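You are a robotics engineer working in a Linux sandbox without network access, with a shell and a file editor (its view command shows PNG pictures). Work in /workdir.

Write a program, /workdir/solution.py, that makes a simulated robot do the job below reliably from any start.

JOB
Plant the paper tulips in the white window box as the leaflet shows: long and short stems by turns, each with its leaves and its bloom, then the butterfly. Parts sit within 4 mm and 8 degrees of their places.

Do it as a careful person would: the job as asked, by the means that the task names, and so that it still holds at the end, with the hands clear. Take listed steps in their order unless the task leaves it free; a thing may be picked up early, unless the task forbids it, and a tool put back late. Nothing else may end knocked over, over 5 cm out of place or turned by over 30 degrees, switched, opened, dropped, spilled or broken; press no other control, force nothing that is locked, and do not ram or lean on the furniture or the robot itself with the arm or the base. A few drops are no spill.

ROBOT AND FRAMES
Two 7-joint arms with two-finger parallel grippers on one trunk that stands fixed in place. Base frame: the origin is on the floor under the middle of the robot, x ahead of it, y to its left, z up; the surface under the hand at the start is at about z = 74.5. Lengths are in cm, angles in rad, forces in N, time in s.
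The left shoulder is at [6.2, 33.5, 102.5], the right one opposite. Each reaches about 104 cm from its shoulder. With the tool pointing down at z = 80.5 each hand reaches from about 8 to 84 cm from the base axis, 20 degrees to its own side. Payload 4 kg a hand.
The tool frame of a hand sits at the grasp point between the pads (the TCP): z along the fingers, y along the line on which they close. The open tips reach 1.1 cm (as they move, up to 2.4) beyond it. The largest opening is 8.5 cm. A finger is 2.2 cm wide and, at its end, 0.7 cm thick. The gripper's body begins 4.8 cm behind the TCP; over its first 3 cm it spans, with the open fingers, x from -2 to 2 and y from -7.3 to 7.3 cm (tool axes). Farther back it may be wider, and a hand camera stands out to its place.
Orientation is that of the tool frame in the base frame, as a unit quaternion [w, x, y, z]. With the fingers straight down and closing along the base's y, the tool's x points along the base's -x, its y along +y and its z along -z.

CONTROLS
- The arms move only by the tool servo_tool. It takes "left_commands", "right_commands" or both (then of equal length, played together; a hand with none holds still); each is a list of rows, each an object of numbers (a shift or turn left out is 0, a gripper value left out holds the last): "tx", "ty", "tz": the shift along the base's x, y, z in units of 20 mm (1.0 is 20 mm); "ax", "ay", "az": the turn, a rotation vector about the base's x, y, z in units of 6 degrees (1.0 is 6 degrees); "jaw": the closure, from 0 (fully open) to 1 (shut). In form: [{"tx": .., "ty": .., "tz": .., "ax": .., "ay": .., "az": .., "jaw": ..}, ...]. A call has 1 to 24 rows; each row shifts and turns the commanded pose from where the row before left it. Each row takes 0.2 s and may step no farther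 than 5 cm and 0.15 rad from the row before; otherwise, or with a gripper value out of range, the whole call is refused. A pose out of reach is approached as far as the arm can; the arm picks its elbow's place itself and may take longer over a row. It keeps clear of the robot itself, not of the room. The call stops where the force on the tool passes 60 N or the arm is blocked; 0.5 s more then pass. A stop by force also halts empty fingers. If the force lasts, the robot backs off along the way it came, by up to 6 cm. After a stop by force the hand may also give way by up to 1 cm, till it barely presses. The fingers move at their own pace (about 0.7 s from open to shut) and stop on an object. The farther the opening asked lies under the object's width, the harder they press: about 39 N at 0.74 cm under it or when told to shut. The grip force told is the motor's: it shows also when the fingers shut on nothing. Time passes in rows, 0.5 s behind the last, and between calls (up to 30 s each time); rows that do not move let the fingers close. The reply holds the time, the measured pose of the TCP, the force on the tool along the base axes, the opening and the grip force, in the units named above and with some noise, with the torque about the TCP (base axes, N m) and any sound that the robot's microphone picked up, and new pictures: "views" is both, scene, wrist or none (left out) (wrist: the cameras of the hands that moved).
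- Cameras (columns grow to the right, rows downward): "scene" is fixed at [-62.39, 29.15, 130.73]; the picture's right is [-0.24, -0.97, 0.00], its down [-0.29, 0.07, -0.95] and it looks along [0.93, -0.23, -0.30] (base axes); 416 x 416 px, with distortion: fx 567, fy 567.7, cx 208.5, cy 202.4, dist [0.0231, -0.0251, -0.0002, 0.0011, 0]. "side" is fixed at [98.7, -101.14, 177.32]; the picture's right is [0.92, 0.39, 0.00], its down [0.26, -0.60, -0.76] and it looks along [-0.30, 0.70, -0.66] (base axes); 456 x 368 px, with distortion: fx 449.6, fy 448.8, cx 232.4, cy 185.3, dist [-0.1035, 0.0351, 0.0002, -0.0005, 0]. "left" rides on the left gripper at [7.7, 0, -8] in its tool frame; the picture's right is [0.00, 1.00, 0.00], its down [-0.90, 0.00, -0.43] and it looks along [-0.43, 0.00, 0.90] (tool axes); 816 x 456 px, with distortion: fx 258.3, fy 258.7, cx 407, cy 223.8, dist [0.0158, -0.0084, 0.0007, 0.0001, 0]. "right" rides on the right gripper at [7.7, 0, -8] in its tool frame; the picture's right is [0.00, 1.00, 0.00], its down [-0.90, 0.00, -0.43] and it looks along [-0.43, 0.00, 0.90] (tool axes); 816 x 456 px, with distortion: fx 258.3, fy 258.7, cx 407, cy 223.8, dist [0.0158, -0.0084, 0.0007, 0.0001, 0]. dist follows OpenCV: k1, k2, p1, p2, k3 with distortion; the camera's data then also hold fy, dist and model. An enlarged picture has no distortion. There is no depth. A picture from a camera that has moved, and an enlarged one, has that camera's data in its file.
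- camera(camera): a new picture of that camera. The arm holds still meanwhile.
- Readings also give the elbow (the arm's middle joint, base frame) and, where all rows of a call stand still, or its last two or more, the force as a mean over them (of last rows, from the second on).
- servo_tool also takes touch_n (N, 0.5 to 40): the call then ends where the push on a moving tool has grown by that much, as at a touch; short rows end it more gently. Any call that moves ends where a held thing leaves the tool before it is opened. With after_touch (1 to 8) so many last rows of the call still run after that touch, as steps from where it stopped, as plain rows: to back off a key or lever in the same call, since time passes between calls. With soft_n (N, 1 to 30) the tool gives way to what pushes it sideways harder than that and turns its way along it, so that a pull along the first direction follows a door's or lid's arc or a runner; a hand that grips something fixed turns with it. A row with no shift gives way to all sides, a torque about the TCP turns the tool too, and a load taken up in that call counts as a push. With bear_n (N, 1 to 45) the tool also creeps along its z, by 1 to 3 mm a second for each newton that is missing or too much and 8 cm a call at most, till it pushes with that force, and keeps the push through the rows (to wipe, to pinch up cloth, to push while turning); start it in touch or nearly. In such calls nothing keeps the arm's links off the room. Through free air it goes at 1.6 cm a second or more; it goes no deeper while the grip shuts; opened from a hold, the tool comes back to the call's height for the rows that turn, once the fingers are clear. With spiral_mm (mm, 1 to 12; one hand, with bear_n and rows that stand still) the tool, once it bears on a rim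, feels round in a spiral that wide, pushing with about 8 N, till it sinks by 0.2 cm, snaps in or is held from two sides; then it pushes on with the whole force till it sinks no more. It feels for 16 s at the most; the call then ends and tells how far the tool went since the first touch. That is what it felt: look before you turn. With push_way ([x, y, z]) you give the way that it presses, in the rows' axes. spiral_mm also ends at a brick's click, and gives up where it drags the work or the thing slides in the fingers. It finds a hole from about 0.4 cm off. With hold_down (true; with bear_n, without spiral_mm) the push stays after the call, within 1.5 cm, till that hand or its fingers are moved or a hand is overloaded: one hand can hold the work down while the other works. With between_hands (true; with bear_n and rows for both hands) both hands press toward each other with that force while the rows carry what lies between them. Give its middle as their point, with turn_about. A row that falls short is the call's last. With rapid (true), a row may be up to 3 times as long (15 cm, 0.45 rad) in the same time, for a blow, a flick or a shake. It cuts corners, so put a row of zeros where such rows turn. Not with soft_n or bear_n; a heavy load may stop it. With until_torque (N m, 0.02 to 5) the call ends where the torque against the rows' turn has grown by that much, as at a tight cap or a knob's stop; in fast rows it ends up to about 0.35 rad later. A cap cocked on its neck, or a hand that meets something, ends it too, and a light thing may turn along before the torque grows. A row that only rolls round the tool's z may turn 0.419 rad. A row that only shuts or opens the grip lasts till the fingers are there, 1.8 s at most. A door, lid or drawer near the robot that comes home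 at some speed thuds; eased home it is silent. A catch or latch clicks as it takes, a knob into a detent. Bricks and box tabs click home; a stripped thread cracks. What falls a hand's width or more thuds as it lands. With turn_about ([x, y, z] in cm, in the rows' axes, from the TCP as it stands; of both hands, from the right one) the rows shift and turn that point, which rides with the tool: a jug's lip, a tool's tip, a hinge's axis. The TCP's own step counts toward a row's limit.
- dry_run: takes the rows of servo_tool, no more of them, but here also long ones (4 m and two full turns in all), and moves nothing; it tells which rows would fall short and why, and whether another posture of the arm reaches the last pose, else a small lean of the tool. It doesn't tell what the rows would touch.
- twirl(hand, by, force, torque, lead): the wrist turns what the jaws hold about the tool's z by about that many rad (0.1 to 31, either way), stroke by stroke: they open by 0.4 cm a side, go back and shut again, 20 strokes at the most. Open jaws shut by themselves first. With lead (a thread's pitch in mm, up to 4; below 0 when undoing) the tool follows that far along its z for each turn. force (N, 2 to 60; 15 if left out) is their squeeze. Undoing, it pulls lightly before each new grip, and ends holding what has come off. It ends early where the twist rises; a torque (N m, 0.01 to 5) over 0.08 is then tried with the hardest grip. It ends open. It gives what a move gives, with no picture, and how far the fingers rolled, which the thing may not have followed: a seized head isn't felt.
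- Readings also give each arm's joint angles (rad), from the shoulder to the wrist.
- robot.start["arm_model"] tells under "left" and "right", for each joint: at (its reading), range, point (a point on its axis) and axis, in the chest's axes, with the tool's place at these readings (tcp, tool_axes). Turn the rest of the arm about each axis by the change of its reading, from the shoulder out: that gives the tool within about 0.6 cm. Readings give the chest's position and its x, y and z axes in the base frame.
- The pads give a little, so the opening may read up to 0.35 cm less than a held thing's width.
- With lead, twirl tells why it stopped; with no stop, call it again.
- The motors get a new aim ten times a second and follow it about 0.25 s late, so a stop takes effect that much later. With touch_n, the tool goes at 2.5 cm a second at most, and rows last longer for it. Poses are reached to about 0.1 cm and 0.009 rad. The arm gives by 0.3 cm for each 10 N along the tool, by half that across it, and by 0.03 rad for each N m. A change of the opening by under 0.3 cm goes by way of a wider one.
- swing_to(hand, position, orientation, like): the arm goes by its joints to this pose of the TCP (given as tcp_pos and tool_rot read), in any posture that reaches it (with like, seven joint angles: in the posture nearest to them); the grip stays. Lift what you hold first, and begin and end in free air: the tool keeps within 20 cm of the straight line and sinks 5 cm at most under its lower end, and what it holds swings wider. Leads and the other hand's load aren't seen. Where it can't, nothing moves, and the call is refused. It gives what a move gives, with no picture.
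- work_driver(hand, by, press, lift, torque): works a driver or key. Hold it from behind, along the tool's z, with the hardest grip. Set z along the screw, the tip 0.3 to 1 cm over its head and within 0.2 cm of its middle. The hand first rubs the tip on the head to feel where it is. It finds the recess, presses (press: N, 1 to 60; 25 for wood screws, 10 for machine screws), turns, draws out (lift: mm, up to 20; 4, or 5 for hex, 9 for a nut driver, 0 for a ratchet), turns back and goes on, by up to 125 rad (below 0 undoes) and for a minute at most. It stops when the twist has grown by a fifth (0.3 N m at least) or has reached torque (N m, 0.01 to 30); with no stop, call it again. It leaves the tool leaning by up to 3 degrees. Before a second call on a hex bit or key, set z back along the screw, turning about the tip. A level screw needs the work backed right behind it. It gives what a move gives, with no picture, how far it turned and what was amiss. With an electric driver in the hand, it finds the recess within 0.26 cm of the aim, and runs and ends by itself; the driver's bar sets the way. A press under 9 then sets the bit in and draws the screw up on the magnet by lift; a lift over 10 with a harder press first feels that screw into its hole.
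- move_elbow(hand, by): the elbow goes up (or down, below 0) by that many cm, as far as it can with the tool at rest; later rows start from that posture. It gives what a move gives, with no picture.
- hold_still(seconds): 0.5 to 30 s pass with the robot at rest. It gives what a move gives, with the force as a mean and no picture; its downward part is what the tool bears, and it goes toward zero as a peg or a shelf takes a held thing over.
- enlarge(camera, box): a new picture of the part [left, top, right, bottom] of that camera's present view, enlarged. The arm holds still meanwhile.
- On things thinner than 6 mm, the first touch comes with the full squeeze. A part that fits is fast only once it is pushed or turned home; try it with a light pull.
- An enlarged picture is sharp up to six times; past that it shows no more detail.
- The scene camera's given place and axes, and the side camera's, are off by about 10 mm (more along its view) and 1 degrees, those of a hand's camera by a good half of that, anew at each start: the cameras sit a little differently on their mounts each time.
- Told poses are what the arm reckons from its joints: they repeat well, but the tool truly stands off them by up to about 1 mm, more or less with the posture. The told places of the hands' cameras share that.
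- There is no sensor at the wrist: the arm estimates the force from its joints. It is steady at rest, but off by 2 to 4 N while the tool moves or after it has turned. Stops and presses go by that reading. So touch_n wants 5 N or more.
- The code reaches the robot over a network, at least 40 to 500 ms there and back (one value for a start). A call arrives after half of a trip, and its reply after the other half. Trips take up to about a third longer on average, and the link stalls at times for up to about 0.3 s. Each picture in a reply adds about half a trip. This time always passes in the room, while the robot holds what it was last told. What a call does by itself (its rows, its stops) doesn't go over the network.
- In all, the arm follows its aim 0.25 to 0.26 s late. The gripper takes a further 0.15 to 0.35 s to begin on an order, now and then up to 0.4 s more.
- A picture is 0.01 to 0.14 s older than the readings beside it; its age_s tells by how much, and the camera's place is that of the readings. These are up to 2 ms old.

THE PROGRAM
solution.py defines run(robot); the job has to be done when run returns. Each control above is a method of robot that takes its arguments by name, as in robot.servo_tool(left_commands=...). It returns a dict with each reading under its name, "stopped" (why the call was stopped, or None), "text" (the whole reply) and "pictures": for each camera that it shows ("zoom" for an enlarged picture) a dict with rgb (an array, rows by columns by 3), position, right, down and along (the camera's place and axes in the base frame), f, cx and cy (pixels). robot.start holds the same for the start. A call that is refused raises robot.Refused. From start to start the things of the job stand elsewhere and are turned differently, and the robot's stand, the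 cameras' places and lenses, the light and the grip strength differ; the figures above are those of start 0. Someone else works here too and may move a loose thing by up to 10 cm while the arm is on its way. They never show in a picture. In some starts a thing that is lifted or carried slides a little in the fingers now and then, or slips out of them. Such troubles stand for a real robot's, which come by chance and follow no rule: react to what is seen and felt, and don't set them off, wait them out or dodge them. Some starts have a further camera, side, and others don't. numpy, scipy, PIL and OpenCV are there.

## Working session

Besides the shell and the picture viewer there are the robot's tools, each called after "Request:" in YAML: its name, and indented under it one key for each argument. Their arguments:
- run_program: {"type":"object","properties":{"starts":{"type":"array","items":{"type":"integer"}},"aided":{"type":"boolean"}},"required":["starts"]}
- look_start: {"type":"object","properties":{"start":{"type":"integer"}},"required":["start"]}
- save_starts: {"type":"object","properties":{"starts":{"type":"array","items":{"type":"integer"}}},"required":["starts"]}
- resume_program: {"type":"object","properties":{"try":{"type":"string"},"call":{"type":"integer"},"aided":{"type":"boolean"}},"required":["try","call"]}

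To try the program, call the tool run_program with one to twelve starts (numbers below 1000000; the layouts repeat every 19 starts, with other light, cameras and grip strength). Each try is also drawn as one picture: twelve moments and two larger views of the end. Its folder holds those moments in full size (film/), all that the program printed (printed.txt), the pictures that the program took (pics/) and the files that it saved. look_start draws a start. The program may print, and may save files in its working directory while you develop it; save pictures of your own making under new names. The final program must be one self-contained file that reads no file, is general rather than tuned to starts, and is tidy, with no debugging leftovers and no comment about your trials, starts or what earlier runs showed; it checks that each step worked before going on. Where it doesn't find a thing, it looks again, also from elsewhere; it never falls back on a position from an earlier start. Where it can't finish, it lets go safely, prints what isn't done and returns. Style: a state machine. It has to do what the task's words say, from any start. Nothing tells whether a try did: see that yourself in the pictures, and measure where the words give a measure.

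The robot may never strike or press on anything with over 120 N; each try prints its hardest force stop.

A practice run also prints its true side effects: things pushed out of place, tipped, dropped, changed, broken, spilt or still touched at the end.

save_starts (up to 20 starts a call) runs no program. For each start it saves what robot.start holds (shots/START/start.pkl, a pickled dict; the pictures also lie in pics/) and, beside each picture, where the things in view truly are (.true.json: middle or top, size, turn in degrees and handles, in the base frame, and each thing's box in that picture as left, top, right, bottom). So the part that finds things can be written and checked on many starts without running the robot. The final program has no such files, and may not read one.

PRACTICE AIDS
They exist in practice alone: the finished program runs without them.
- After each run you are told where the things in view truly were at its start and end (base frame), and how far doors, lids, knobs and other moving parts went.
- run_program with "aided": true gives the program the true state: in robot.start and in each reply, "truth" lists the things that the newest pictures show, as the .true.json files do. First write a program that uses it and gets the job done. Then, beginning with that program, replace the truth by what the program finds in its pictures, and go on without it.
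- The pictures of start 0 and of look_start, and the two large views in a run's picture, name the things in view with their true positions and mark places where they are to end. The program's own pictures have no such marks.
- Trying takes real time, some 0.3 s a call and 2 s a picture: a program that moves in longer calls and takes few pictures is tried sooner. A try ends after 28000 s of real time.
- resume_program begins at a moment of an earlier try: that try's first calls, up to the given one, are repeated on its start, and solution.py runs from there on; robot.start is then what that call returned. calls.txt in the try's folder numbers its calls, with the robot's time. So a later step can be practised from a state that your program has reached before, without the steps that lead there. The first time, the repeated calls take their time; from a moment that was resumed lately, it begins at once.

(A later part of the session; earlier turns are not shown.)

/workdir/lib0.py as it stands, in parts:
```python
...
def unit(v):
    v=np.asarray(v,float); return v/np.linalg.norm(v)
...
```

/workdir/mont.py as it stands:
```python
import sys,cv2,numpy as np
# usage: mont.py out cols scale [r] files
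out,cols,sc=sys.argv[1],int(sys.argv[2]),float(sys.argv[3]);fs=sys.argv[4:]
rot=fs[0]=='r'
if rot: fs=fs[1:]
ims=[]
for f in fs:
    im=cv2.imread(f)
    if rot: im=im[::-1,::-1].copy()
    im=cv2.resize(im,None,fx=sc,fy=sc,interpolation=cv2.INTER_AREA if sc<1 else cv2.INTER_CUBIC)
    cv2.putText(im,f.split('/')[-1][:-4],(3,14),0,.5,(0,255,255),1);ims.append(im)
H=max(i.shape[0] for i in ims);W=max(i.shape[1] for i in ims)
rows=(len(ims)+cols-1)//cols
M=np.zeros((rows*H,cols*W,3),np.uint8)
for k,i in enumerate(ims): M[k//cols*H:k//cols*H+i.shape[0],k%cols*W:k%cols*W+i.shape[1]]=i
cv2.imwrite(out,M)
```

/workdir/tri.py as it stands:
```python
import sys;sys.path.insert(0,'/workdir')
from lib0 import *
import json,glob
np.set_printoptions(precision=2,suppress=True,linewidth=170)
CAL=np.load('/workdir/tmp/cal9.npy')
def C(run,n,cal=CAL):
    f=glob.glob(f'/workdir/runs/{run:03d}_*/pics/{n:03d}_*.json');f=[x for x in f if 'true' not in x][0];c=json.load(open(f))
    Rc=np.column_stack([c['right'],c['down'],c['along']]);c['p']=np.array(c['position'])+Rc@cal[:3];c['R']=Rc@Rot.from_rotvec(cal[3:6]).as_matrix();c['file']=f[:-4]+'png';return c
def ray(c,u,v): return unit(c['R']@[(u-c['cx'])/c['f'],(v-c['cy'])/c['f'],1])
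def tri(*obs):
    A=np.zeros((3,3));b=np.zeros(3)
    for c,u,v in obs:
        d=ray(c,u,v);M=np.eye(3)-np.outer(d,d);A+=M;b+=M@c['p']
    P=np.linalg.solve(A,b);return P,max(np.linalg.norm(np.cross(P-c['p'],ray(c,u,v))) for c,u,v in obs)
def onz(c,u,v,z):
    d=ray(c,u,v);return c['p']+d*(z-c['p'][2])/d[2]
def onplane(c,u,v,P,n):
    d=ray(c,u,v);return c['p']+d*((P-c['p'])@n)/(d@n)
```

```bash
cd /workdir && cat tmp/all.txt | head -150; cat tmp/ctl.py; cat tmp/cal2.py
```

```text
== 0 [50.66, 42.52, 102.17] [45.31, -7.72, 106.64] [-0.001, -0.001, 1.0, 0.0] [0.0, 0.0, 1.0, 0.0] [0.01, -0.01, 102.48] {'scene': ((416, 416, 3), 567.0), 'right': ((456, 816, 3), 258.3), 'left': ((456, 816, 3), 258.3), 'side': ((368, 456, 3), 449.6)}
    blue butterfly pick [50.4, 24.4, 75.9] [5.0, 1.7, 11.8] 130.0 85 
    long paper stem [42.6, 10.8, 83.4] [1.0, 1.0, 16.0] -45.0 0 
    long paper stem [46.1, 14.3, 83.4] [1.0, 1.0, 16.0] -45.0 0 
    long paper stem [49.7, 17.9, 83.4] [1.0, 1.0, 16.0] -45.0 0 
    orange paper tulip [57.1, -18.8, 77.9] [3.7, 3.7, 5.0] 157.0 0 
    paper leaf pair [74.5, -24.9, 78.9] [2.6, 7.0, 7.0] 61.0 0 
    paper leaf pair [81.0, -33.6, 78.9] [2.6, 7.0, 7.0] -104.0 0 
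    paper leaf pair [89.6, -28.6, 78.9] [2.6, 7.0, 7.0] 47.0 0 
    paper leaf pair [94.5, -24.5, 78.9] [2.6, 7.0, 7.0] 52.0 0 
    paper leaf pair [96.7, -11.0, 78.9] [2.6, 7.0, 7.0] -75.0 0 
    pink paper tulip [69.6, -28.4, 77.9] [3.7, 3.7, 5.0] -28.0 0 
    purple paper tulip [50.0, -17.5, 77.9] [3.7, 3.7, 5.0] 146.0 0 
    red paper tulip [67.1, -20.4, 77.9] [3.7, 3.7, 5.0] 24.0 0 
    short paper stem [35.5, 3.7, 81.9] [1.0, 1.0, 13.0] -45.0 0 
    short paper stem [39.1, 7.2, 81.9] [1.0, 1.0, 13.0] -45.0 0 
    yellow paper tulip [46.5, -10.5, 77.9] [3.7, 3.7, 5.0] -154.0 0 
== 1 [44.01, 31.98, 104.83] [37.45, -3.52, 108.86] [0.001, -0.001, 1.0, 0.0] [0.0, 0.0, 1.0, 0.0] [0.01, 0.0, 102.49] {'scene': ((416, 416, 3), 504.9), 'right': ((456, 816, 3), 258.3), 'left': ((456, 816, 3), 258.3), 'side': ((368, 456, 3), 332.7)}
    blue butterfly pick [72.1, 7.2, 75.9] [5.0, 1.7, 11.8] -158.0 85 
    long paper stem [46.1, 14.3, 83.4] [1.0, 1.0, 16.0] -45.0 0 
    long paper stem [49.7, 17.9, 83.4] [1.0, 1.0, 16.0] -45.0 0 
    long paper stem [53.2, 21.4, 83.4] [1.0, 1.0, 16.0] -45.0 0 
    orange paper tulip [57.9, -14.2, 77.9] [3.7, 3.7, 5.0] 161.0 0 
    paper leaf pair [76.4, -22.6, 78.9] [2.6, 7.0, 7.0] 120.0 0 
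    paper leaf pair [78.3, 1.3, 78.9] [2.6, 7.0, 7.0] -131.0 0 
    paper leaf pair [86.3, -17.5, 78.9] [2.6, 7.0, 7.0] 149.0 0 
    paper leaf pair [91.3, -28.8, 78.9] [2.6, 7.0, 7.0] 164.0 0 
    paper leaf pair [99.8, -7.2, 78.9] [2.6, 7.0, 7.0] 172.0 0 
    pink paper tulip [61.5, -21.4, 77.9] [3.7, 3.7, 5.0] 99.0 0 
    purple paper tulip [55.0, 0.6, 77.9] [3.7, 3.7, 5.0] -87.0 0 
    red paper tulip [64.5, -16.1, 77.9] [3.7, 3.7, 5.0] -45.0 0 
    short paper stem [39.1, 7.2, 81.9] [1.0, 1.0, 13.0] -45.0 0 
    short paper stem [42.6, 10.8, 81.9] [1.0, 1.0, 13.0] -45.0 0 
    yellow paper tulip [44.5, 1.6, 77.9] [3.7, 3.7, 5.0] 143.0 0 
== 2 [40.19, 47.06, 111.75] [37.34, -4.26, 105.73] [0.0, 0.0, 1.0, 0.0] [-0.001, 0.001, 1.0, 0.001] [0.0, 0.0, 102.48] {'scene': ((416, 416, 3), 381.1), 'right': ((456, 816, 3), 258.3), 'left': ((456, 816, 3), 258.3), 'side': ((368, 456, 3), 449.6)}
    blue butterfly pick [52.6, 36.5, 75.8] [5.0, 1.7, 11.8] -123.0 86 
    long paper stem [42.6, 17.9, 83.4] [1.0, 1.0, 16.0] -45.0 0 
    long paper stem [46.1, 21.4, 83.4] [1.0, 1.0, 16.0] -45.0 0 
    long paper stem [49.7, 24.9, 83.4] [1.0, 1.0, 16.0] -45.0 0 
    orange paper tulip [62.7, -8.3, 77.9] [3.7, 3.7, 5.0] 29.0 0 
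    paper leaf pair [73.3, -29.7, 78.9] [2.6, 7.0, 7.0] 47.0 0 
    paper leaf pair [73.3, -16.3, 78.9] [2.6, 7.0, 7.0] 67.0 0 
    paper leaf pair [84.1, -31.7, 78.0] [2.6, 7.0, 7.0] -46.0 0 
    paper leaf pair [90.7, -22.6, 78.9] [2.6, 7.0, 7.0] 69.0 0 
    paper leaf pair [91.8, -13.0, 78.9] [2.6, 7.0, 7.0] -62.0 0 
    pink paper tulip [67.2, -22.8, 77.9] [3.7, 3.7, 5.0] -83.0 0 
    purple paper tulip [49.3, -4.9, 77.9] [3.7, 3.7, 5.0] -68.0 0 
    red paper tulip [58.5, -16.2, 77.9] [3.7, 3.7, 5.0] -176.0 0 
    short paper stem [35.5, 10.8, 81.9] [1.0, 1.0, 13.0] -45.0 0 
    short paper stem [39.1, 14.3, 81.9] [1.0, 1.0, 13.0] -45.0 0 
    yellow paper tulip [53.1, 5.0, 77.9] [3.7, 3.7, 5.0] -73.0 0 
== 3 [48.02, 25.43, 103.96] [44.16, -12.79, 103.9] [0.0, 0.0, 1.0, 0.0] [0.0, 0.0, 1.0, 0.0] [0.01, -0.0, 102.48] {'scene': ((416, 416, 3), 484.4), 'right': ((456, 816, 3), 258.3), 'left': ((456, 816, 3), 258.3), 'side': ((368, 456, 3), 336.6)}
    blue butterfly pick [56.4, 16.5, 75.9] [5.0, 1.7, 11.8] 94.0 85 
    long paper stem [57.8, 12.5, 83.4] [1.0, 1.0, 16.0] -90.0 0 
    long paper stem [62.7, 12.5, 83.4] [1.0, 1.0, 16.0] -90.0 0 
    long paper stem [67.7, 12.5, 83.4] [1.0, 1.0, 16.0] -90.0 0 
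    orange paper tulip [54.9, -14.9, 77.9] [3.7, 3.7, 5.0] -166.0 0 
    paper leaf pair [42.5, -49.0, 78.9] [2.6, 7.0, 7.0] -167.0 0 
    paper leaf pair [42.9, -17.1, 78.9] [2.6, 7.0, 7.0] 20.0 0 
    paper leaf pair [56.7, -41.0, 78.9] [2.6, 7.0, 7.0] -178.0 0 
    paper leaf pair [64.8, -35.4, 78.9] [2.6, 7.0, 7.0] 101.0 0 
    paper leaf pair [68.5, -47.2, 78.9] [2.6, 7.0, 7.0] -19.0 0 
    pink paper tulip [43.5, -30.1, 77.9] [3.7, 3.7, 5.0] -76.0 0 
    purple paper tulip [52.5, -7.6, 77.9] [3.7, 3.7, 5.0] 134.0 0 
    red paper tulip [53.3, -23.1, 77.9] [3.7, 3.7, 5.0] -71.0 0 
    short paper stem [47.7, 12.5, 81.9] [1.0, 1.0, 13.0] -90.0 0 
    short paper stem [52.7, 12.5, 81.9] [1.0, 1.0, 13.0] -90.0 0 
    yellow paper tulip [54.6, 3.8, 77.9] [3.7, 3.7, 5.0] 155.0 0 
== 4 [48.77, 24.06, 106.56] [51.47, -17.47, 103.18] [0.001, -0.001, 1.0, 0.0] [0.0, 0.0, 1.0, 0.0] [-0.0, 0.01, 102.49] {'scene': ((416, 416, 3), 377.5), 'right': ((456, 816, 3), 258.3), 'left': ((456, 816, 3), 258.3), 'side': ((368, 456, 3), 449.6)}
    blue butterfly pick [63.8, 20.5, 76.0] [5.0, 1.7, 11.8] -124.0 87 
    long paper stem [46.1, 7.2, 83.4] [1.0, 1.0, 16.0] -45.0 0 
    long paper stem [49.7, 10.8, 83.4] [1.0, 1.0, 16.0] -45.0 0 
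    long paper stem [53.2, 14.3, 83.4] [1.0, 1.0, 16.0] -45.0 0 
    orange paper tulip [55.2, -20.7, 77.9] [3.7, 3.7, 5.0] 12.0 0 
    paper leaf pair [74.3, -30.2, 78.9] [2.6, 7.0, 7.0] 138.0 0 
    paper leaf pair [85.8, -43.8, 78.0] [2.6, 7.0, 7.0] 47.0 0 
    paper leaf pair [91.5, -36.3, 78.9] [2.6, 7.0, 7.0] 97.0 0 
    paper leaf pair [91.8, -19.8, 78.9] [2.6, 7.0, 7.0] 27.0 0 
    paper leaf pair [104.7, -20.8, 78.9] [2.6, 7.0, 7.0] -52.0 0 
    pink paper tulip [73.9, -22.8, 77.9] [3.7, 3.7, 5.0] -162.0 0 
    purple paper tulip [56.4, -9.8, 77.9] [3.7, 3.7, 5.0] 74.0 0 
    red paper tulip [64.8, -15.6, 77.9] [3.7, 3.7, 5.0] 86.0 0 
    short paper stem [39.1, 0.2, 81.9] [1.0, 1.0, 13.0] -45.0 0 
    short paper stem [42.6, 3.7, 81.9] [1.0, 1.0, 13.0] -45.0 0 
    yellow paper tulip [45.0, -12.0, 77.9] [3.7, 3.7, 5.0] 43.0 0 
== 5 [46.3, 28.5, 107.22] [45.02, -9.33, 105.77] [0.001, 0.0, 1.0, 0.0] [0.0, 0.0, 1.0, 0.0] [0.01, 0.01, 102.48] {'scene': ((416, 416, 3), 388.0), 'right': ((456, 816, 3), 258.3), 'left': ((456, 816, 3), 258.3), 'side': ((368, 456, 3), 449.6)}
    blue butterfly pick [42.7, 11.1, 75.9] [5.0, 1.7, 11.8] -50.0 85 
    long paper stem [46.1, 7.2, 83.4] [1.0, 1.0, 16.0] -45.0 0 
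    long paper stem [49.7, 10.8, 83.4] [1.0, 1.0, 16.0] -45.0 0 
    long paper stem [53.2, 14.3, 83.4] [1.0, 1.0, 16.0] -45.0 0 
    orange paper tulip [55.4, -22.3, 77.9] [3.7, 3.7, 5.0] 149.0 0 
    paper leaf pair [70.9, -19.9, 78.9] [2.6, 7.0, 7.0] -134.0 0 
    paper leaf pair [73.0, -34.1, 78.9] [2.6, 7.0, 7.0] -42.0 0 
    paper leaf pair [79.3, -37.1, 78.9] [2.6, 7.0, 7.0] 128.0 0 
    paper leaf pair [90.2, -31.3, 78.9] [2.6, 7.0, 7.0] 166.0 0 
    paper leaf pair [102.5, -19.5, 78.9] [2.6, 7.0, 7.0] 82.0 0 
    pink paper tulip [65.8, -32.7, 77.9] [3.7, 3.7, 5.0] 24.0 0 
    purple paper tulip [57.0, -12.2, 77.9] [3.7, 3.7, 5.0] 0.0 0 
    red paper tulip [64.5, -23.2, 77.9] [3.7, 3.7, 5.0] -45.0 0 
    short paper stem [39.1, 0.2, 81.9] [1.0, 1.0, 13.0] -45.0 0 
    short paper stem [42.6, 3.7, 81.9] [1.0, 1.0, 13.0] -45.0 0 
    yellow paper tulip [43.1, -6.9, 77.9] [3.7, 3.7, 5.0] -82.0 0 
== 6 [44.53, 31.1, 106.86] [51.4, -17.63, 101.22] [0.001, 0.0, 1.0, 0.0] [0.0, 0.001, 1.0, 0.001] [0.01, -0.01, 102.47] {'scene': ((416, 416, 3), 388.6), 'right': ((456, 816, 3), 258.3), 'left': ((456, 816, 3), 258.3), 'side': ((368, 456, 3), 323.5)}
    blue butterfly pick [42.9, 11.6, 75.9] [5.0, 1.7, 11.8] 125.0 85 
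    long paper stem [46.1, 7.2, 83.4] [1.0, 1.0, 16.0] -45.0 0 
    long paper stem [49.7, 10.8, 83.4] [1.0, 1.0, 16.0] -45.0 0 
    long paper stem [53.2, 14.3, 83.4] [1.0, 1.0, 16.0] -45.0 0 
    orange paper tulip [56.5, -23.3, 77.9] [3.7, 3.7, 5.0] 156.0 0 
    paper leaf pair [63.5, -14.4, 78.9] [2.6, 7.0, 7.0] 21.0 0 
    paper leaf pair [73.4, -41.0, 78.9] [2.6, 7.0, 7.0] 55.0 0 
    paper leaf pair [75.4, -28.9, 78.9] [2.6, 7.0, 7.0] 164.0 0 
    paper leaf pair [82.6, -47.4, 78.0] [2.6, 7.0, 7.0] -38.0 0 
    paper leaf pair [88.1, -37.9, 78.9] [2.6, 7.0, 7.0] 26.0 0 
    pink paper tulip [70.0, -33.7, 77.9] [3.7, 3.7, 5.0] -63.0 0 
    purple paper tulip [56.0, -6.9, 77.9] [3.7, 3.7, 5.0] -27.0 0 
    red paper tulip [68.0, -23.5, 77.9] [3.7, 3.7, 5.0] -87.0 0 
    short paper stem [39.1, 0.2, 81.9] [1.0, 1.0, 13.0] -45.0 0 
    short paper stem [42.6, 3.7, 81.9] [1.0, 1.0, 13.0] -45.0 0 
    yellow paper tulip [46.5, -8.1, 77.9] [3.7, 3.7, 5.0] 110.0 0 
== 7 [51.89, 16.37, 101.12] [50.45, -20.32, 101.13] [0.001, 0.0, 1.0, 0.001] [0.001, 0.0, 1.0, 0.0] [0.0, 0.01, 102.48] {'scene': ((416, 416, 3), 389.3), 'right': ((456, 816, 3), 258.3), 'left': ((456, 816, 3), 258.3), 'side': ((368, 456, 3), 449.6)}
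    blue butterfly pick [49.1, 7.1, 75.5] [5.0, 1.7, 11.8] -69.0 88 
    long paper stem [49.7, -3.4, 83.4] [1.0, 1.0, 16.0] -45.0 0 
    long paper stem [53.2, 0.2, 83.4] [1.0, 1.0, 16.0] -45.0 0 
    long paper stem [56.7, 3.7, 83.4] [1.0, 1.0, 16.0] -45.0 0 
    orange paper tulip [63.1, -28.8, 77.9] [3.7, 3.7, 5.0] -45.0 0 
    paper leaf pair [76.0, -47.2, 78.9] [2.6, 7.0, 7.0] 25.0 0 
    paper leaf pair [81.4, -54.8, 78.9] [2.6, 7.0, 7.0] 153.0 0 
    paper leaf pair [89.0, -46.7, 78.9] [2.6, 7.0, 7.0] 31.0 0 
    paper leaf pair [102.0, -27.2, 78.9] [2.6, 7.0, 7.0] -130.0 0 
    paper leaf pair [105.9, -36.1, 78.9] [2.6, 7.0, 7.0] -60.0 0 
    pink paper tulip [76.7, -33.5, 77.9] [3.7, 3.7, 5.0] -51.0 0 
    purple paper tulip [58.2, -17.3, 77.9] [3.7, 3.7, 5.0] 151.0 0 
    red paper tulip [60.2, -35.5, 77.9] [3.7, 3.7, 5.0] -38.0 0 
    short paper stem [42.6, -10.4, 81.9] [1.0, 1.0, 13.0] -45.0 0 
    short paper stem [46.1, -6.9, 81.9] [1.0, 1.0, 13.0] -45.0 0 
    yellow paper tulip [49.3, -13.5, 77.9] [3.7, 3.7, 5.0] -131.0 0 
== 8 [45.06, 9.17, 104.75] [44.31, -31.45, 111.52] [0.0, 0.0, 1.0, 0.0] [0.0, 0.0, 1.0, -0.001] [-0.0, 0.0, 102.49] {'scene': ((416, 416, 3), 418.2), 'right': ((456, 816, 3), 258.3), 'left': ((456, 816, 3), 258.3), 'side': ((368, 456, 3), 410.2)}
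    blue butterfly pick [47.5, -28.6, 75.7] [5.0, 1.7, 11.8] 144.0 79 
    long paper stem [46.1, -6.9, 83.4] [1.0, 1.0, 16.0] -45.0 0 
    long paper stem [49.7, -3.4, 83.4] [1.0, 1.0, 16.0] -45.0 0 
    long paper stem [53.2, 0.2, 83.4] [1.0, 1.0, 16.0] -45.0 0 
    orange paper tulip [62.2, -28.6, 77.9] [3.7, 3.7, 5.0] 3.0 0 
    paper leaf pair [73.3, -49.1, 78.9] [2.6, 7.0, 7.0] 68.0 0 
    paper leaf pair [82.1, -24.1, 78.9] [2.6, 7.0, 7.0] -137.0 0 
    paper leaf pair [86.3, -64.5, 74.5] [2.6, 7.0, 7.0] 138.0 107 
    paper leaf pair [93.4, -46.0, 78.9] [2.6, 7.0, 7.0] -26.0 0 
    paper leaf pair [104.2, -32.5, 78.9] [2.6, 7.0, 7.0] -91.0 0 
    pink paper tulip [72.5, -39.9, 77.9] [3.7, 3.7, 5.0] 48.0 0 
    purple paper tulip [52.7, -32.4, 77.9] [3.7, 3.7, 5.0] -46.0 0 
    red paper tulip [66.8, -36.2, 77.9] [3.7, 3.7, 5.0] -168.0 0 
import sys;sys.path.insert(0,'/workdir')
from lib0 import *
np.set_printoptions(precision=2,suppress=True,linewidth=170)
M,_=pickle.load(open('runs/008_start9/log.pkl','rb'))
AX=np.array([[0,0,1],[0,1,0]]*3+[[0,0,1.]]);PZ=np.array([0,0,21,42.08,62.9,73.52,90.3])
def fk(q,h='right'):
    R=np.eye(3);t=SH[h].copy();ax=[];pt=[]
    for i in range(7):
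        a=AX[i]*SIGN[h][i];p=np.array([0,0,PZ[i]]);ax.append(R@a);pt.append(R@p+t)
        E=Rot.from_rotvec(a*q[i]).as_matrix();t=t+R@(p-E@p);R=R@E
    P=R@[0,0,104.47]+t;ax=np.array(ax);return P,R@np.diag([-1,-1,1.]),np.vstack([np.cross(ax,P-np.array(pt)).T/100,ax.T])
def sim(q,p1,R1,k,W=np.ones(7)):
    q=np.array(q);p0,R0,_=fk(q);rv=Rot.from_matrix(R1@R0.T).as_rotvec()
    for s in np.linspace(0,1,61)[1:]:
        for it in range(2):
            P,R,Jm=fk(q);e=np.r_[(p0+(p1-p0)*s-P)/100,Rot.from_matrix(Rot.from_rotvec(rv*s).as_matrix()@R0@R.T).as_rotvec()]
            Ji=W[:,None]*Jm.T@np.linalg.inv(Jm*W@Jm.T+1e-5*np.eye(6));q=q+Ji@e-k*(np.eye(7)-Ji@Jm)@q
    return q
for a,(p,R),b in M[:13]:
    print(np.array(b[2]),sim(a[2],p,R,0)-b[2],sim(a[2],p,R,0.01)-b[2])
import sys;sys.path.insert(0,'/workdir')
from lib0 import *
import json
from scipy.optimize import least_squares
np.set_printoptions(precision=3,suppress=True,linewidth=170)
L=pickle.load(open('runs/005_start9/log.pkl','rb'))+pickle.load(open('runs/006_start9/log.pkl','rb'))
H0=np.array([np.array([70.3,-14.9,79.9])+o*np.array([.718,-.696,0]) for o in (-13.75,-8.25,-2.75,2.75,8.25,13.95)])
obs=[]
for k,(t,r) in enumerate(L):
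    if t not in('box','sheet','rack'): continue
    c=r['pictures']['zoom']
    g=c['rgb'].astype(np.float32).sum(2)/3
    bg=cv2.medianBlur(g.astype(np.uint8),41).astype(np.float32)
    m=(g<0.62*bg).astype(np.uint8)
    n,lab,st,ce=cv2.connectedComponentsWithStats(m)
    for j in range(6):
        uv=proj(c,H0[j])
        d=np.linalg.norm(ce-uv,axis=1)+1000*((st[:,4]<20)|(st[:,4]>500));i=d.argmin()
        if d[i]<14: obs.append((k,j,ce[i],c,st[i,4]))
def res(x):
    dp,dr,H=x[:3],x[3:6],x[6:24].reshape(6,3);o=[]
    for k,j,uv,c,a in obs:
        Rc=np.column_stack([c['right'],c['down'],c['along']]);p=c['position']+Rc@dp;Rc=Rc@Rot.from_rotvec(dr).as_matrix()
        d=Rc.T@(H[j]-p);o+=list((np.array([c['cx'],c['cy']])+x[25:27]+x[24]*c['f']*d[:2]/d[2]-uv))
    return np.r_[o,dp/.5*.3,dr/.01*.3,(x[24]-1)*W,x[25:27]*W]
for W in (1e4,.1):
  x0=np.r_[np.zeros(6),H0.ravel(),1,0,0]
  s=least_squares(res,x0,loss='soft_l1');print(s.x[:3],np.degrees(s.x[3:6]),s.x[24:]);H=s.x[6:24].reshape(6,3);print(H,np.linalg.norm(np.diff(H,axis=0),axis=1),np.degrees(np.arctan2(*(H[5]-H[0])[1::-1])))
  F=s.fun[:2*len(obs)].reshape(-1,2)
  for k in sorted({o[0] for o in obs}):
    i=[n for n,o in enumerate(obs) if o[0]==k];print(k,len(i),np.median(F[i],0).round(1),F[i].std(0).round(1),end=' | ')
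  print()
  if W>1: np.save('tmp/cal9.npy',s.x[:6])
```

```bash
cd /workdir && cat solution.py | sed -n '90,140p'; ls runs/009_start9/pics | head -80; python mont.py tmp/a.png 2 1.0 runs/009_start9/pics/005_*.png runs/009_start9/pics/008_*.png runs/009_start9/pics/011_*.png runs/009_start9/pics/015_*.png
```

```text
Z=np.array([0,0,1.])
def run(robot):
    A=Arm(robot,'right');B=Arm(robot,'left');B.go([25,48,115])
    def view(P,d,az,el,w,tag,roll=0):
        p,R=lookpose(P,d,az,el,roll)
        if sw(A,p,R): zoom(robot,A,P,w,tag)
    P=np.array([54.3,18.5,75.6])
    sw(A,np.array([50,-10,112.]),G(40,30))
    view(P,32,45,75,140,'fly');view(P,36,45,50,140,'fly');view(P,32,80,55,140,'fly');view(P,34,10,60,140,'fly')
    sw(A,np.array([60,-20,112.]),G(20,30))
    P=np.array([78.4,-36.7,77.9])
    view(P,26,0,88,140,'bloom');view(P,26,39,42,140,'bloom');view(P,26,-6,42,140,'bloom');view(P,26,-40,50,140,'bloom')
    P=np.array([105,-50,75.])
    view(P,45,-10,55,500,'cloth');view(P,50,15,40,500,'cloth')
    P=np.array([64.9,-26.7,75.4]);R=G(32,45);g=P+Z*2.3-R[:,2]*1.0
    sw(A,g+Z*25,R);A.go(jaw=J(6));A.go(g,R);A.go(jaw=J(2.8));A.go();A.go(g+Z*28,R)
    R2=G(60,100);sw(A,np.array([66,0,115.]),R2);Rr=A.R@R.T;Cb=A.p+Rr@(P-g);print('bloom bottom',Cb,Rr@Z)
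    R2=G(60,100)@Rot.from_euler('z',90,degrees=True).as_matrix();A.go(A.p,R2);Rr=A.R@R.T;Cb=A.p+Rr@(P-g);n=Rr@Z;print('bloom bottom',Cb,n)
    for d,az,el in ((25,-60,30),(25,-90,20)):
        p,R_=lookpose(Cb,d,az,el)
        if sw(B,p,R_): zoom(robot,B,Cb,140)
    R2=G(60,100)@Rot.from_euler('z',-90,degrees=True).as_matrix();A.go(A.p,G(60,100));A.go(A.p,R2);Rr=A.R@R.T;Cb=A.p+Rr@(P-g);n=Rr@Z;print('bloom bottom',Cb,n)
    zoom(robot,B,Cb,140)
    c=robot.start['pictures']['side'];u,v=proj(c,Cb);robot.enlarge(camera='side',box=[int(u-45),int(max(0,v-40)),int(u+45),int(max(80,v+40))])
    pickle.dump(LOG,open('log.pkl','wb'))
000_left.json
000_left.png
000_right.json
000_right.png
000_scene.json
000_scene.png
000_side.json
000_side.png
005_zoom.json
005_zoom.png
008_zoom.json
008_zoom.png
011_zoom.json
011_zoom.png
015_zoom.json
015_zoom.png
018_zoom.json
018_zoom.png
021_zoom.json
021_zoom.png
024_zoom.json
024_zoom.png
027_zoom.json
027_zoom.png
030_zoom.json
030_zoom.png
044_zoom.json
044_zoom.png
047_zoom.json
047_zoom.png
051_zoom.json
051_zoom.png
052_zoom.json
052_zoom.png
```

View /workdir/tmp/a.png

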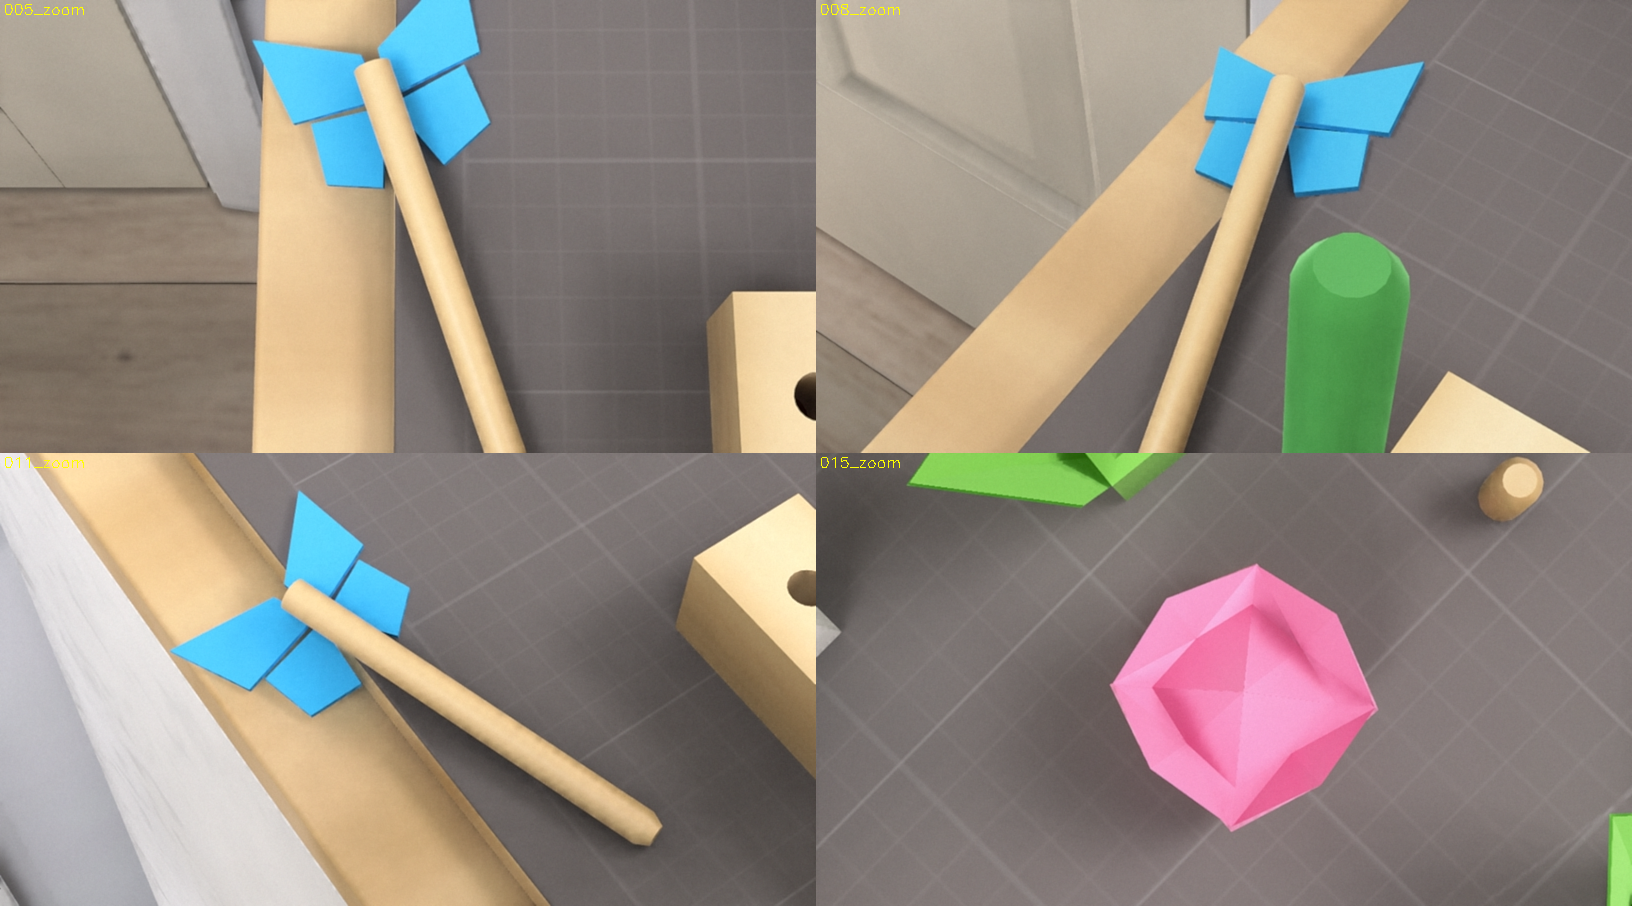

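View /workdir/start0/pics/000_side.png

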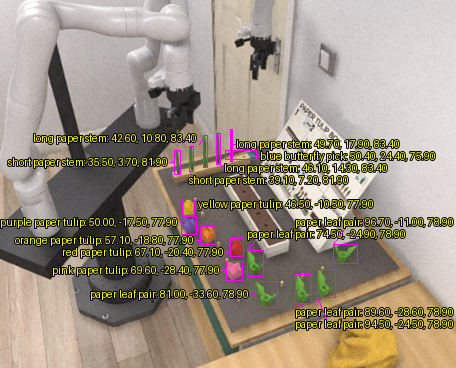

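```bash
cd /workdir && cat > tmp/t2.py <<'E'
import sys;sys.path.insert(0,'/workdir')
from tri import *
a,b,c=C(9,5),C(9,8),C(9,11)
pts={'ULtip':[(a,253,40),(b,403,46),(c,171,198)],'ULob':[(a,295,124),(b,389,116),(c,250,236)],'ULit':[(a,362,55),(c,276,145)],
'LLot':[(a,312,124),(c,266,225)],'LLob':[(a,328,185),(b,380,171),(c,311,261)],'LLib':[(a,383,187),(c,360,232)],
'URtip':[(b,607,61),(c,299,38)],'URob':[(a,480,51),(b,574,133),(c,363,92)],'URit':[(a,378,47),(c,284,130)],
'LRot':[(a,465,64),(b,553,134),(c,360,107)],'LRob':[(a,490,123),(b,543,186),(c,409,135)],'LRib':[(a,445,164),(b,478,193),(c,398,182)],
'top':[(a,372,64),(b,473,82),(c,292,141)]}
P={k:tri(*v) for k,v in pts.items()}
top=P['top'][0]
# stick axis from planes
def pl(c,u,v,u2,v2): return np.cross(ray(c,u,v),ray(c,u2,v2))
ax=np.linalg.svd(np.array([unit(pl(a,372,64,505,452)),unit(pl(b,473,82,346,452)),unit(pl(c,292,141,655,382))]))[2][2]
tip=onplane(c,656,383,top,unit(pl(a,372,64,505,452)))
print(top,tip,ax,np.linalg.norm(top-tip))
z=unit(top-tip);x=unit(P['URob'][0]-P['ULob'][0]);x=unit(x-z*(x@z));y=np.cross(z,x);R=np.c_[x,y,z];print(R)
for k,(p,e) in P.items(): print(k,(p-tip)@R,round(e,3))
E
python tmp/t2.py; python mont.py tmp/a.png 2 1.0 runs/009_start9/pics/018_*.png runs/009_start9/pics/021_*.png runs/009_start9/pics/024_*.png runs/009_start9/pics/044_*.png runs/009_start9/pics/047_*.png runs/009_start9/pics/051_*.png
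```

```text
[56.02 21.9  76.35] [51.63 13.11 75.87] [-0.44 -0.9  -0.05] 9.832434872573256
[[ 0.87  0.2   0.45]
 [-0.45 -0.04  0.89]
 [ 0.2  -0.98  0.05]]
ULtip [-2.5   1.2  11.75] 0.036
ULob [-2.17  1.15  9.58] 0.024
ULit [-0.19  0.64 10.3 ] 0.022
LLot [-1.78  1.09  9.4 ] 0.002
LLob [-1.87  1.09  8.  ] 0.016
LLib [-0.71  0.89  7.45] 0.004
URtip [ 2.47  1.17 11.78] 0.025
URob [2.21 1.15 9.62] 0.027
URit [ 0.2   0.58 10.33] 0.005
LRot [1.81 0.98 9.4 ] 0.04
LRob [1.9  1.03 8.01] 0.036
LRib [0.71 0.64 7.39] 0.025
top [-0.    0.    9.83] 0.066
```

View /workdir/tmp/a.png

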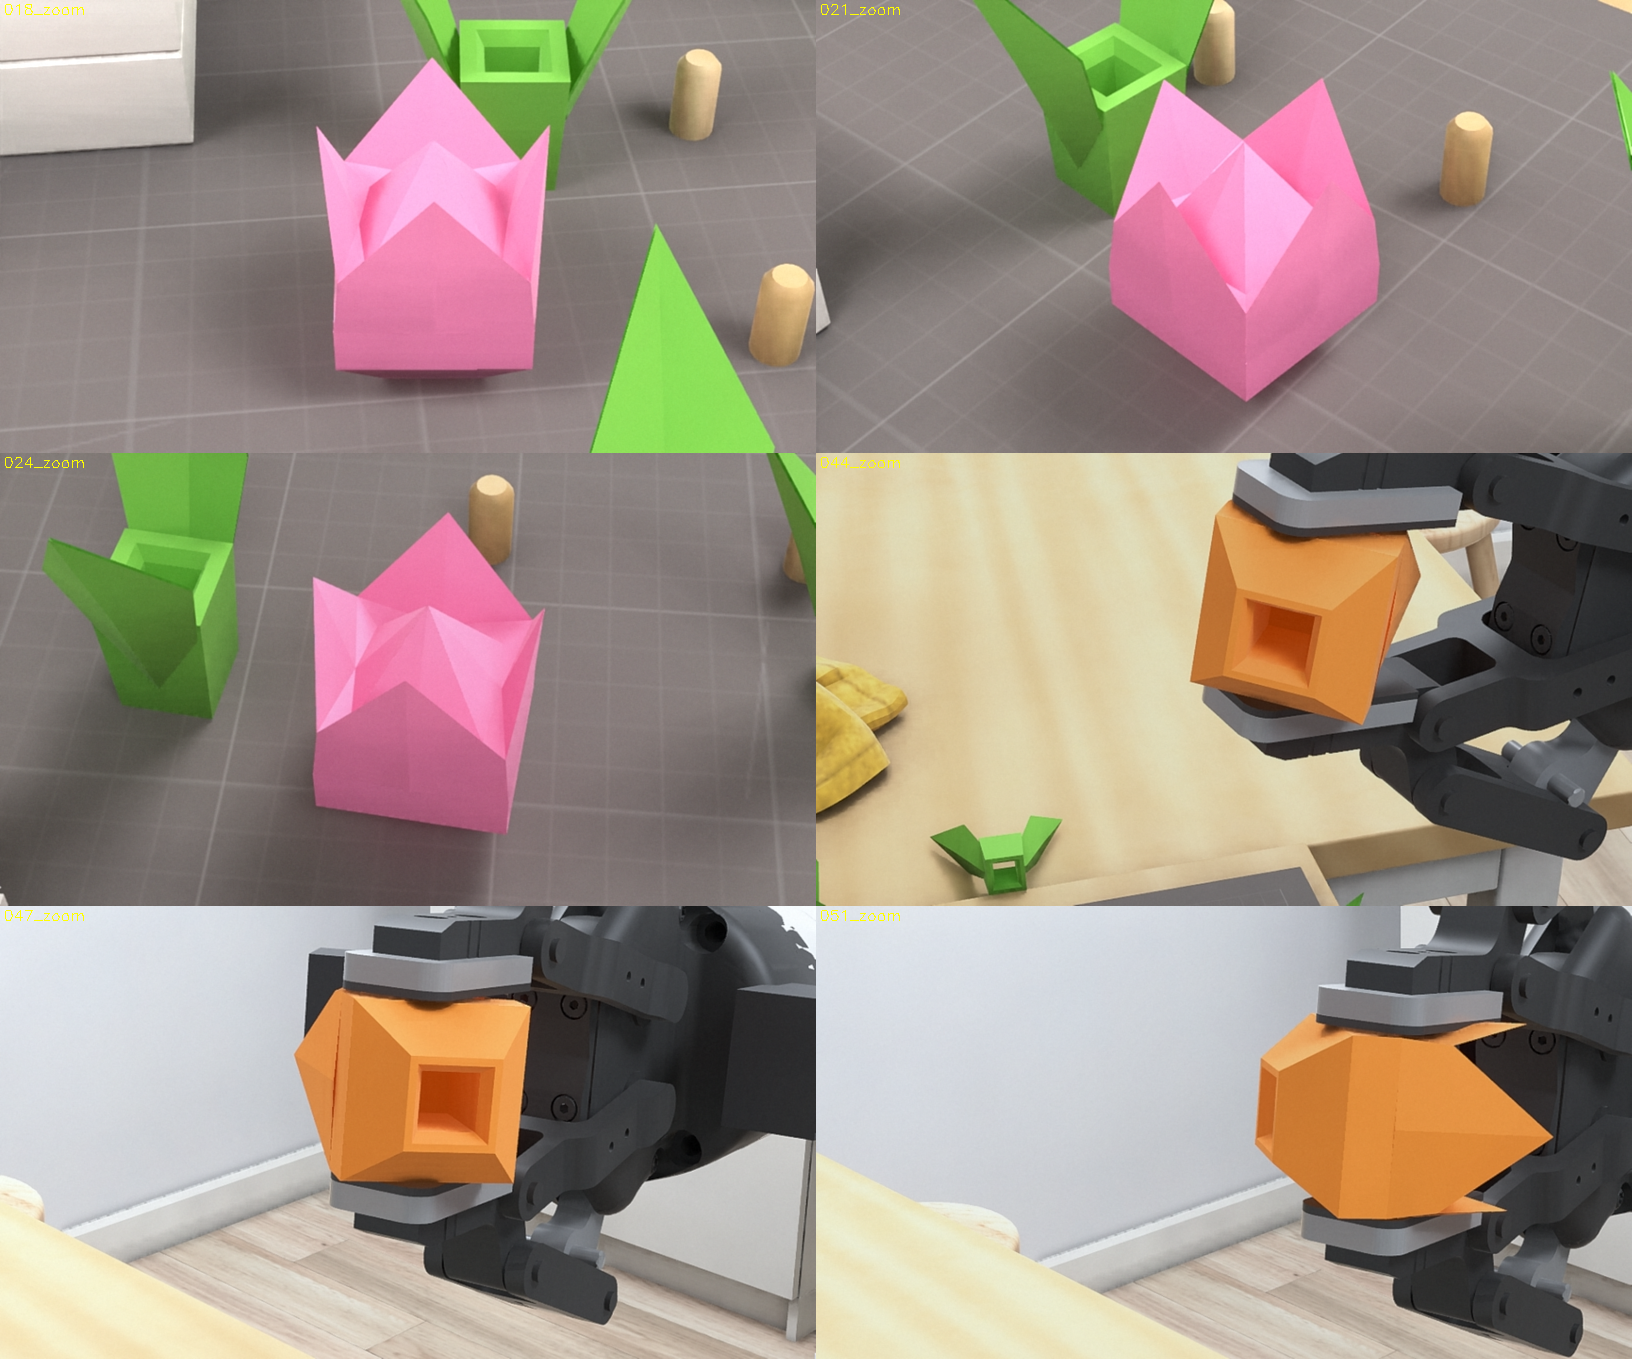

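```bash
cd /workdir && cat > tmp/t3.py <<'E'
import sys;sys.path.insert(0,'/workdir')
from tri import *
a,b,c=C(9,18),C(9,21),C(9,24)
pts={'tb':[(a,432,58),(b,348,80),(c,313,124)],'tr':[(a,549,125),(b,507,78),(c,448,60)],'tf':[(a,435,202),(b,515,177),(c,545,156)],'tl':[(a,317,126),(b,343,181),(c,406,228)],
'notch':[(a,338,284),(b,431,314),(c,505,307)],'mid':[(a,333,322),(b,431,352)],'belly':[(a,336,369),(b,431,402),(c,506,381)],
'notch2':[(a,531,282),(b,559,218)],'mid2':[(a,535,319),(b,564,265)],'belly2':[(a,532,368),(b,561,298)],'notch3':[(b,297,222),(c,317,279)],'belly3':[(b,297,303),(c,317,352)],'bud':[(a,432,141),(b,427,142),(c,428,153)]}
P={k:tri(*v) for k,v in pts.items()}
o=np.mean([P[k][0] for k in('tb','tr','tf','tl')],0);print(o);o[2]=75.4
x=unit(P['tb'][0]-P['tf'][0]);x[2]=0;R=np.c_[x,np.cross(Z,x),Z]
for k,(p,e) in P.items(): print(k,(p-o)@R,round(e,3))
E
python tmp/t3.py; cat shots/9/pics/000_side.true.json | head -60
```

```text
[ 78.47 -36.76  80.43]
tb [ 1.86 -0.    5.02] 0.021
tr [-0.01 -1.85  5.03] 0.033
tf [-1.85 -0.    5.03] 0.034
tl [0.   1.86 5.03] 0.011
notch [-1.54  1.54  3.02] 0.03
mid [-1.7   1.66  2.33] 0.006
belly [-1.65  1.65  1.13] 0.035
notch2 [-1.59 -1.54  3.1 ] 0.003
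mid2 [-1.68 -1.6   2.19] 0.115
belly2 [-1.7  -1.63  1.22] 0.011
notch3 [1.57 1.53 3.02] 0.004
belly3 [1.66 1.6  1.08] 0.004
bud [-0.    0.02  4.73] 0.015
{"time_s": 0.0, "things": [{"name": "long paper stem", "centre": [46.1, 0.2, 83.4], "size": [1.0, 1.0, 16.0], "yaw": -45.0, "tilt": 0, "foot_top_z": [75.4, 91.4], "box": [204, 240, 212, 298]}, {"name": "paper leaf pair", "centre": [74.5, -44.5, 78.9], "size": [2.6, 7.0, 7.0], "yaw": 141.0, "tilt": 0, "foot_top_z": [75.4, 82.4], "box": [343, 174, 369, 201]}, {"name": "red paper tulip", "centre": [61.8, -34.8, 77.9], "size": [3.7, 3.7, 5.0], "yaw": -77.0, "tilt": 0, "foot_top_z": [75.4, 80.4], "box": [331, 211, 351, 234]}, {"name": "short paper stem", "centre": [39.1, -6.9, 81.9], "size": [1.0, 1.0, 13.0], "yaw": -45.0, "tilt": 0, "foot_top_z": [75.4, 88.4], "box": [253, 272, 260, 318]}, {"name": "paper leaf pair", "centre": [93.4, -50.5, 74.5], "size": [2.6, 7.0, 7.0], "yaw": 133.0, "tilt": 106, "foot_top_z": [72.3, 76.7], "box": [334, 161, 355, 172]}, {"name": "yellow paper tulip", "centre": [51.2, -7.9, 77.9], "size": [3.7, 3.7, 5.0], "yaw": -10.0, "tilt": 0, "foot_top_z": [75.4, 80.4], "box": [234, 257, 253, 284]}, {"name": "long paper stem", "centre": [49.7, 3.7, 83.4], "size": [1.0, 1.0, 16.0], "yaw": -45.0, "tilt": 0, "foot_top_z": [75.4, 91.4], "box": [181, 230, 191, 288]}, {"name": "paper leaf pair", "centre": [83.4, -34.6, 78.9], "size": [2.6, 7.0, 7.0], "yaw": -141.0, "tilt": 0, "foot_top_z": [75.4, 82.4], "box": [300, 160, 314, 189]}, {"name": "pink paper tulip", "centre": [78.4, -36.7, 77.9], "size": [3.7, 3.7, 5.0], "yaw": -141.0, "tilt": 0, "foot_top_z": [75.4, 80.4], "box": [311, 177, 329, 197]}, {"name": "short paper stem", "centre": [42.6, -3.4, 81.9], "size": [1.0, 1.0, 13.0], "yaw": -45.0, "tilt": 0, "foot_top_z":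 [75.4, 88.4], "box": [229, 263, 235, 308]}, {"name": "paper leaf pair", "centre": [94.6, -38.3, 78.9], "size": [2.6, 7.0, 7.0], "yaw": -129.0, "tilt": 0, "foot_top_z": [75.4, 82.4], "box": [298, 142, 310, 168]}, {"name": "purple paper tulip", "centre": [51.3, -21.6, 77.9], "size": [3.7, 3.7, 5.0], "yaw": 148.0, "tilt": 0, "foot_top_z": [75.4, 80.4], "box": [297, 246, 316, 273]}, {"name": "long paper stem", "centre": [53.2, 7.2, 83.4], "size": [1.0, 1.0, 16.0], "yaw": -45.0, "tilt": 0, "foot_top_z": [75.4, 91.4], "box": [159, 222, 170, 278]}, {"name": "paper leaf pair", "centre": [102.1, -31.7, 78.9], "size": [2.6, 7.0, 7.0], "yaw": 92.0, "tilt": 0, "foot_top_z": [75.4, 82.4], "box": [269, 133, 281, 160]}, {"name": "orange paper tulip", "centre": [64.9, -26.7, 77.9], "size": [3.7, 3.7, 5.0], "yaw": 122.0, "tilt": 0, "foot_top_z": [75.4, 80.4], "box": [294, 209, 314, 232]}, {"name": "blue butterfly pick", "centre": [54.3, 18.5, 75.6], "size": [5.0, 1.7, 11.8], "yaw": 153.0, "tilt": 88, "foot_top_z": [74.0, 77.2], "box": [81, 278, 140, 300]}]}
```

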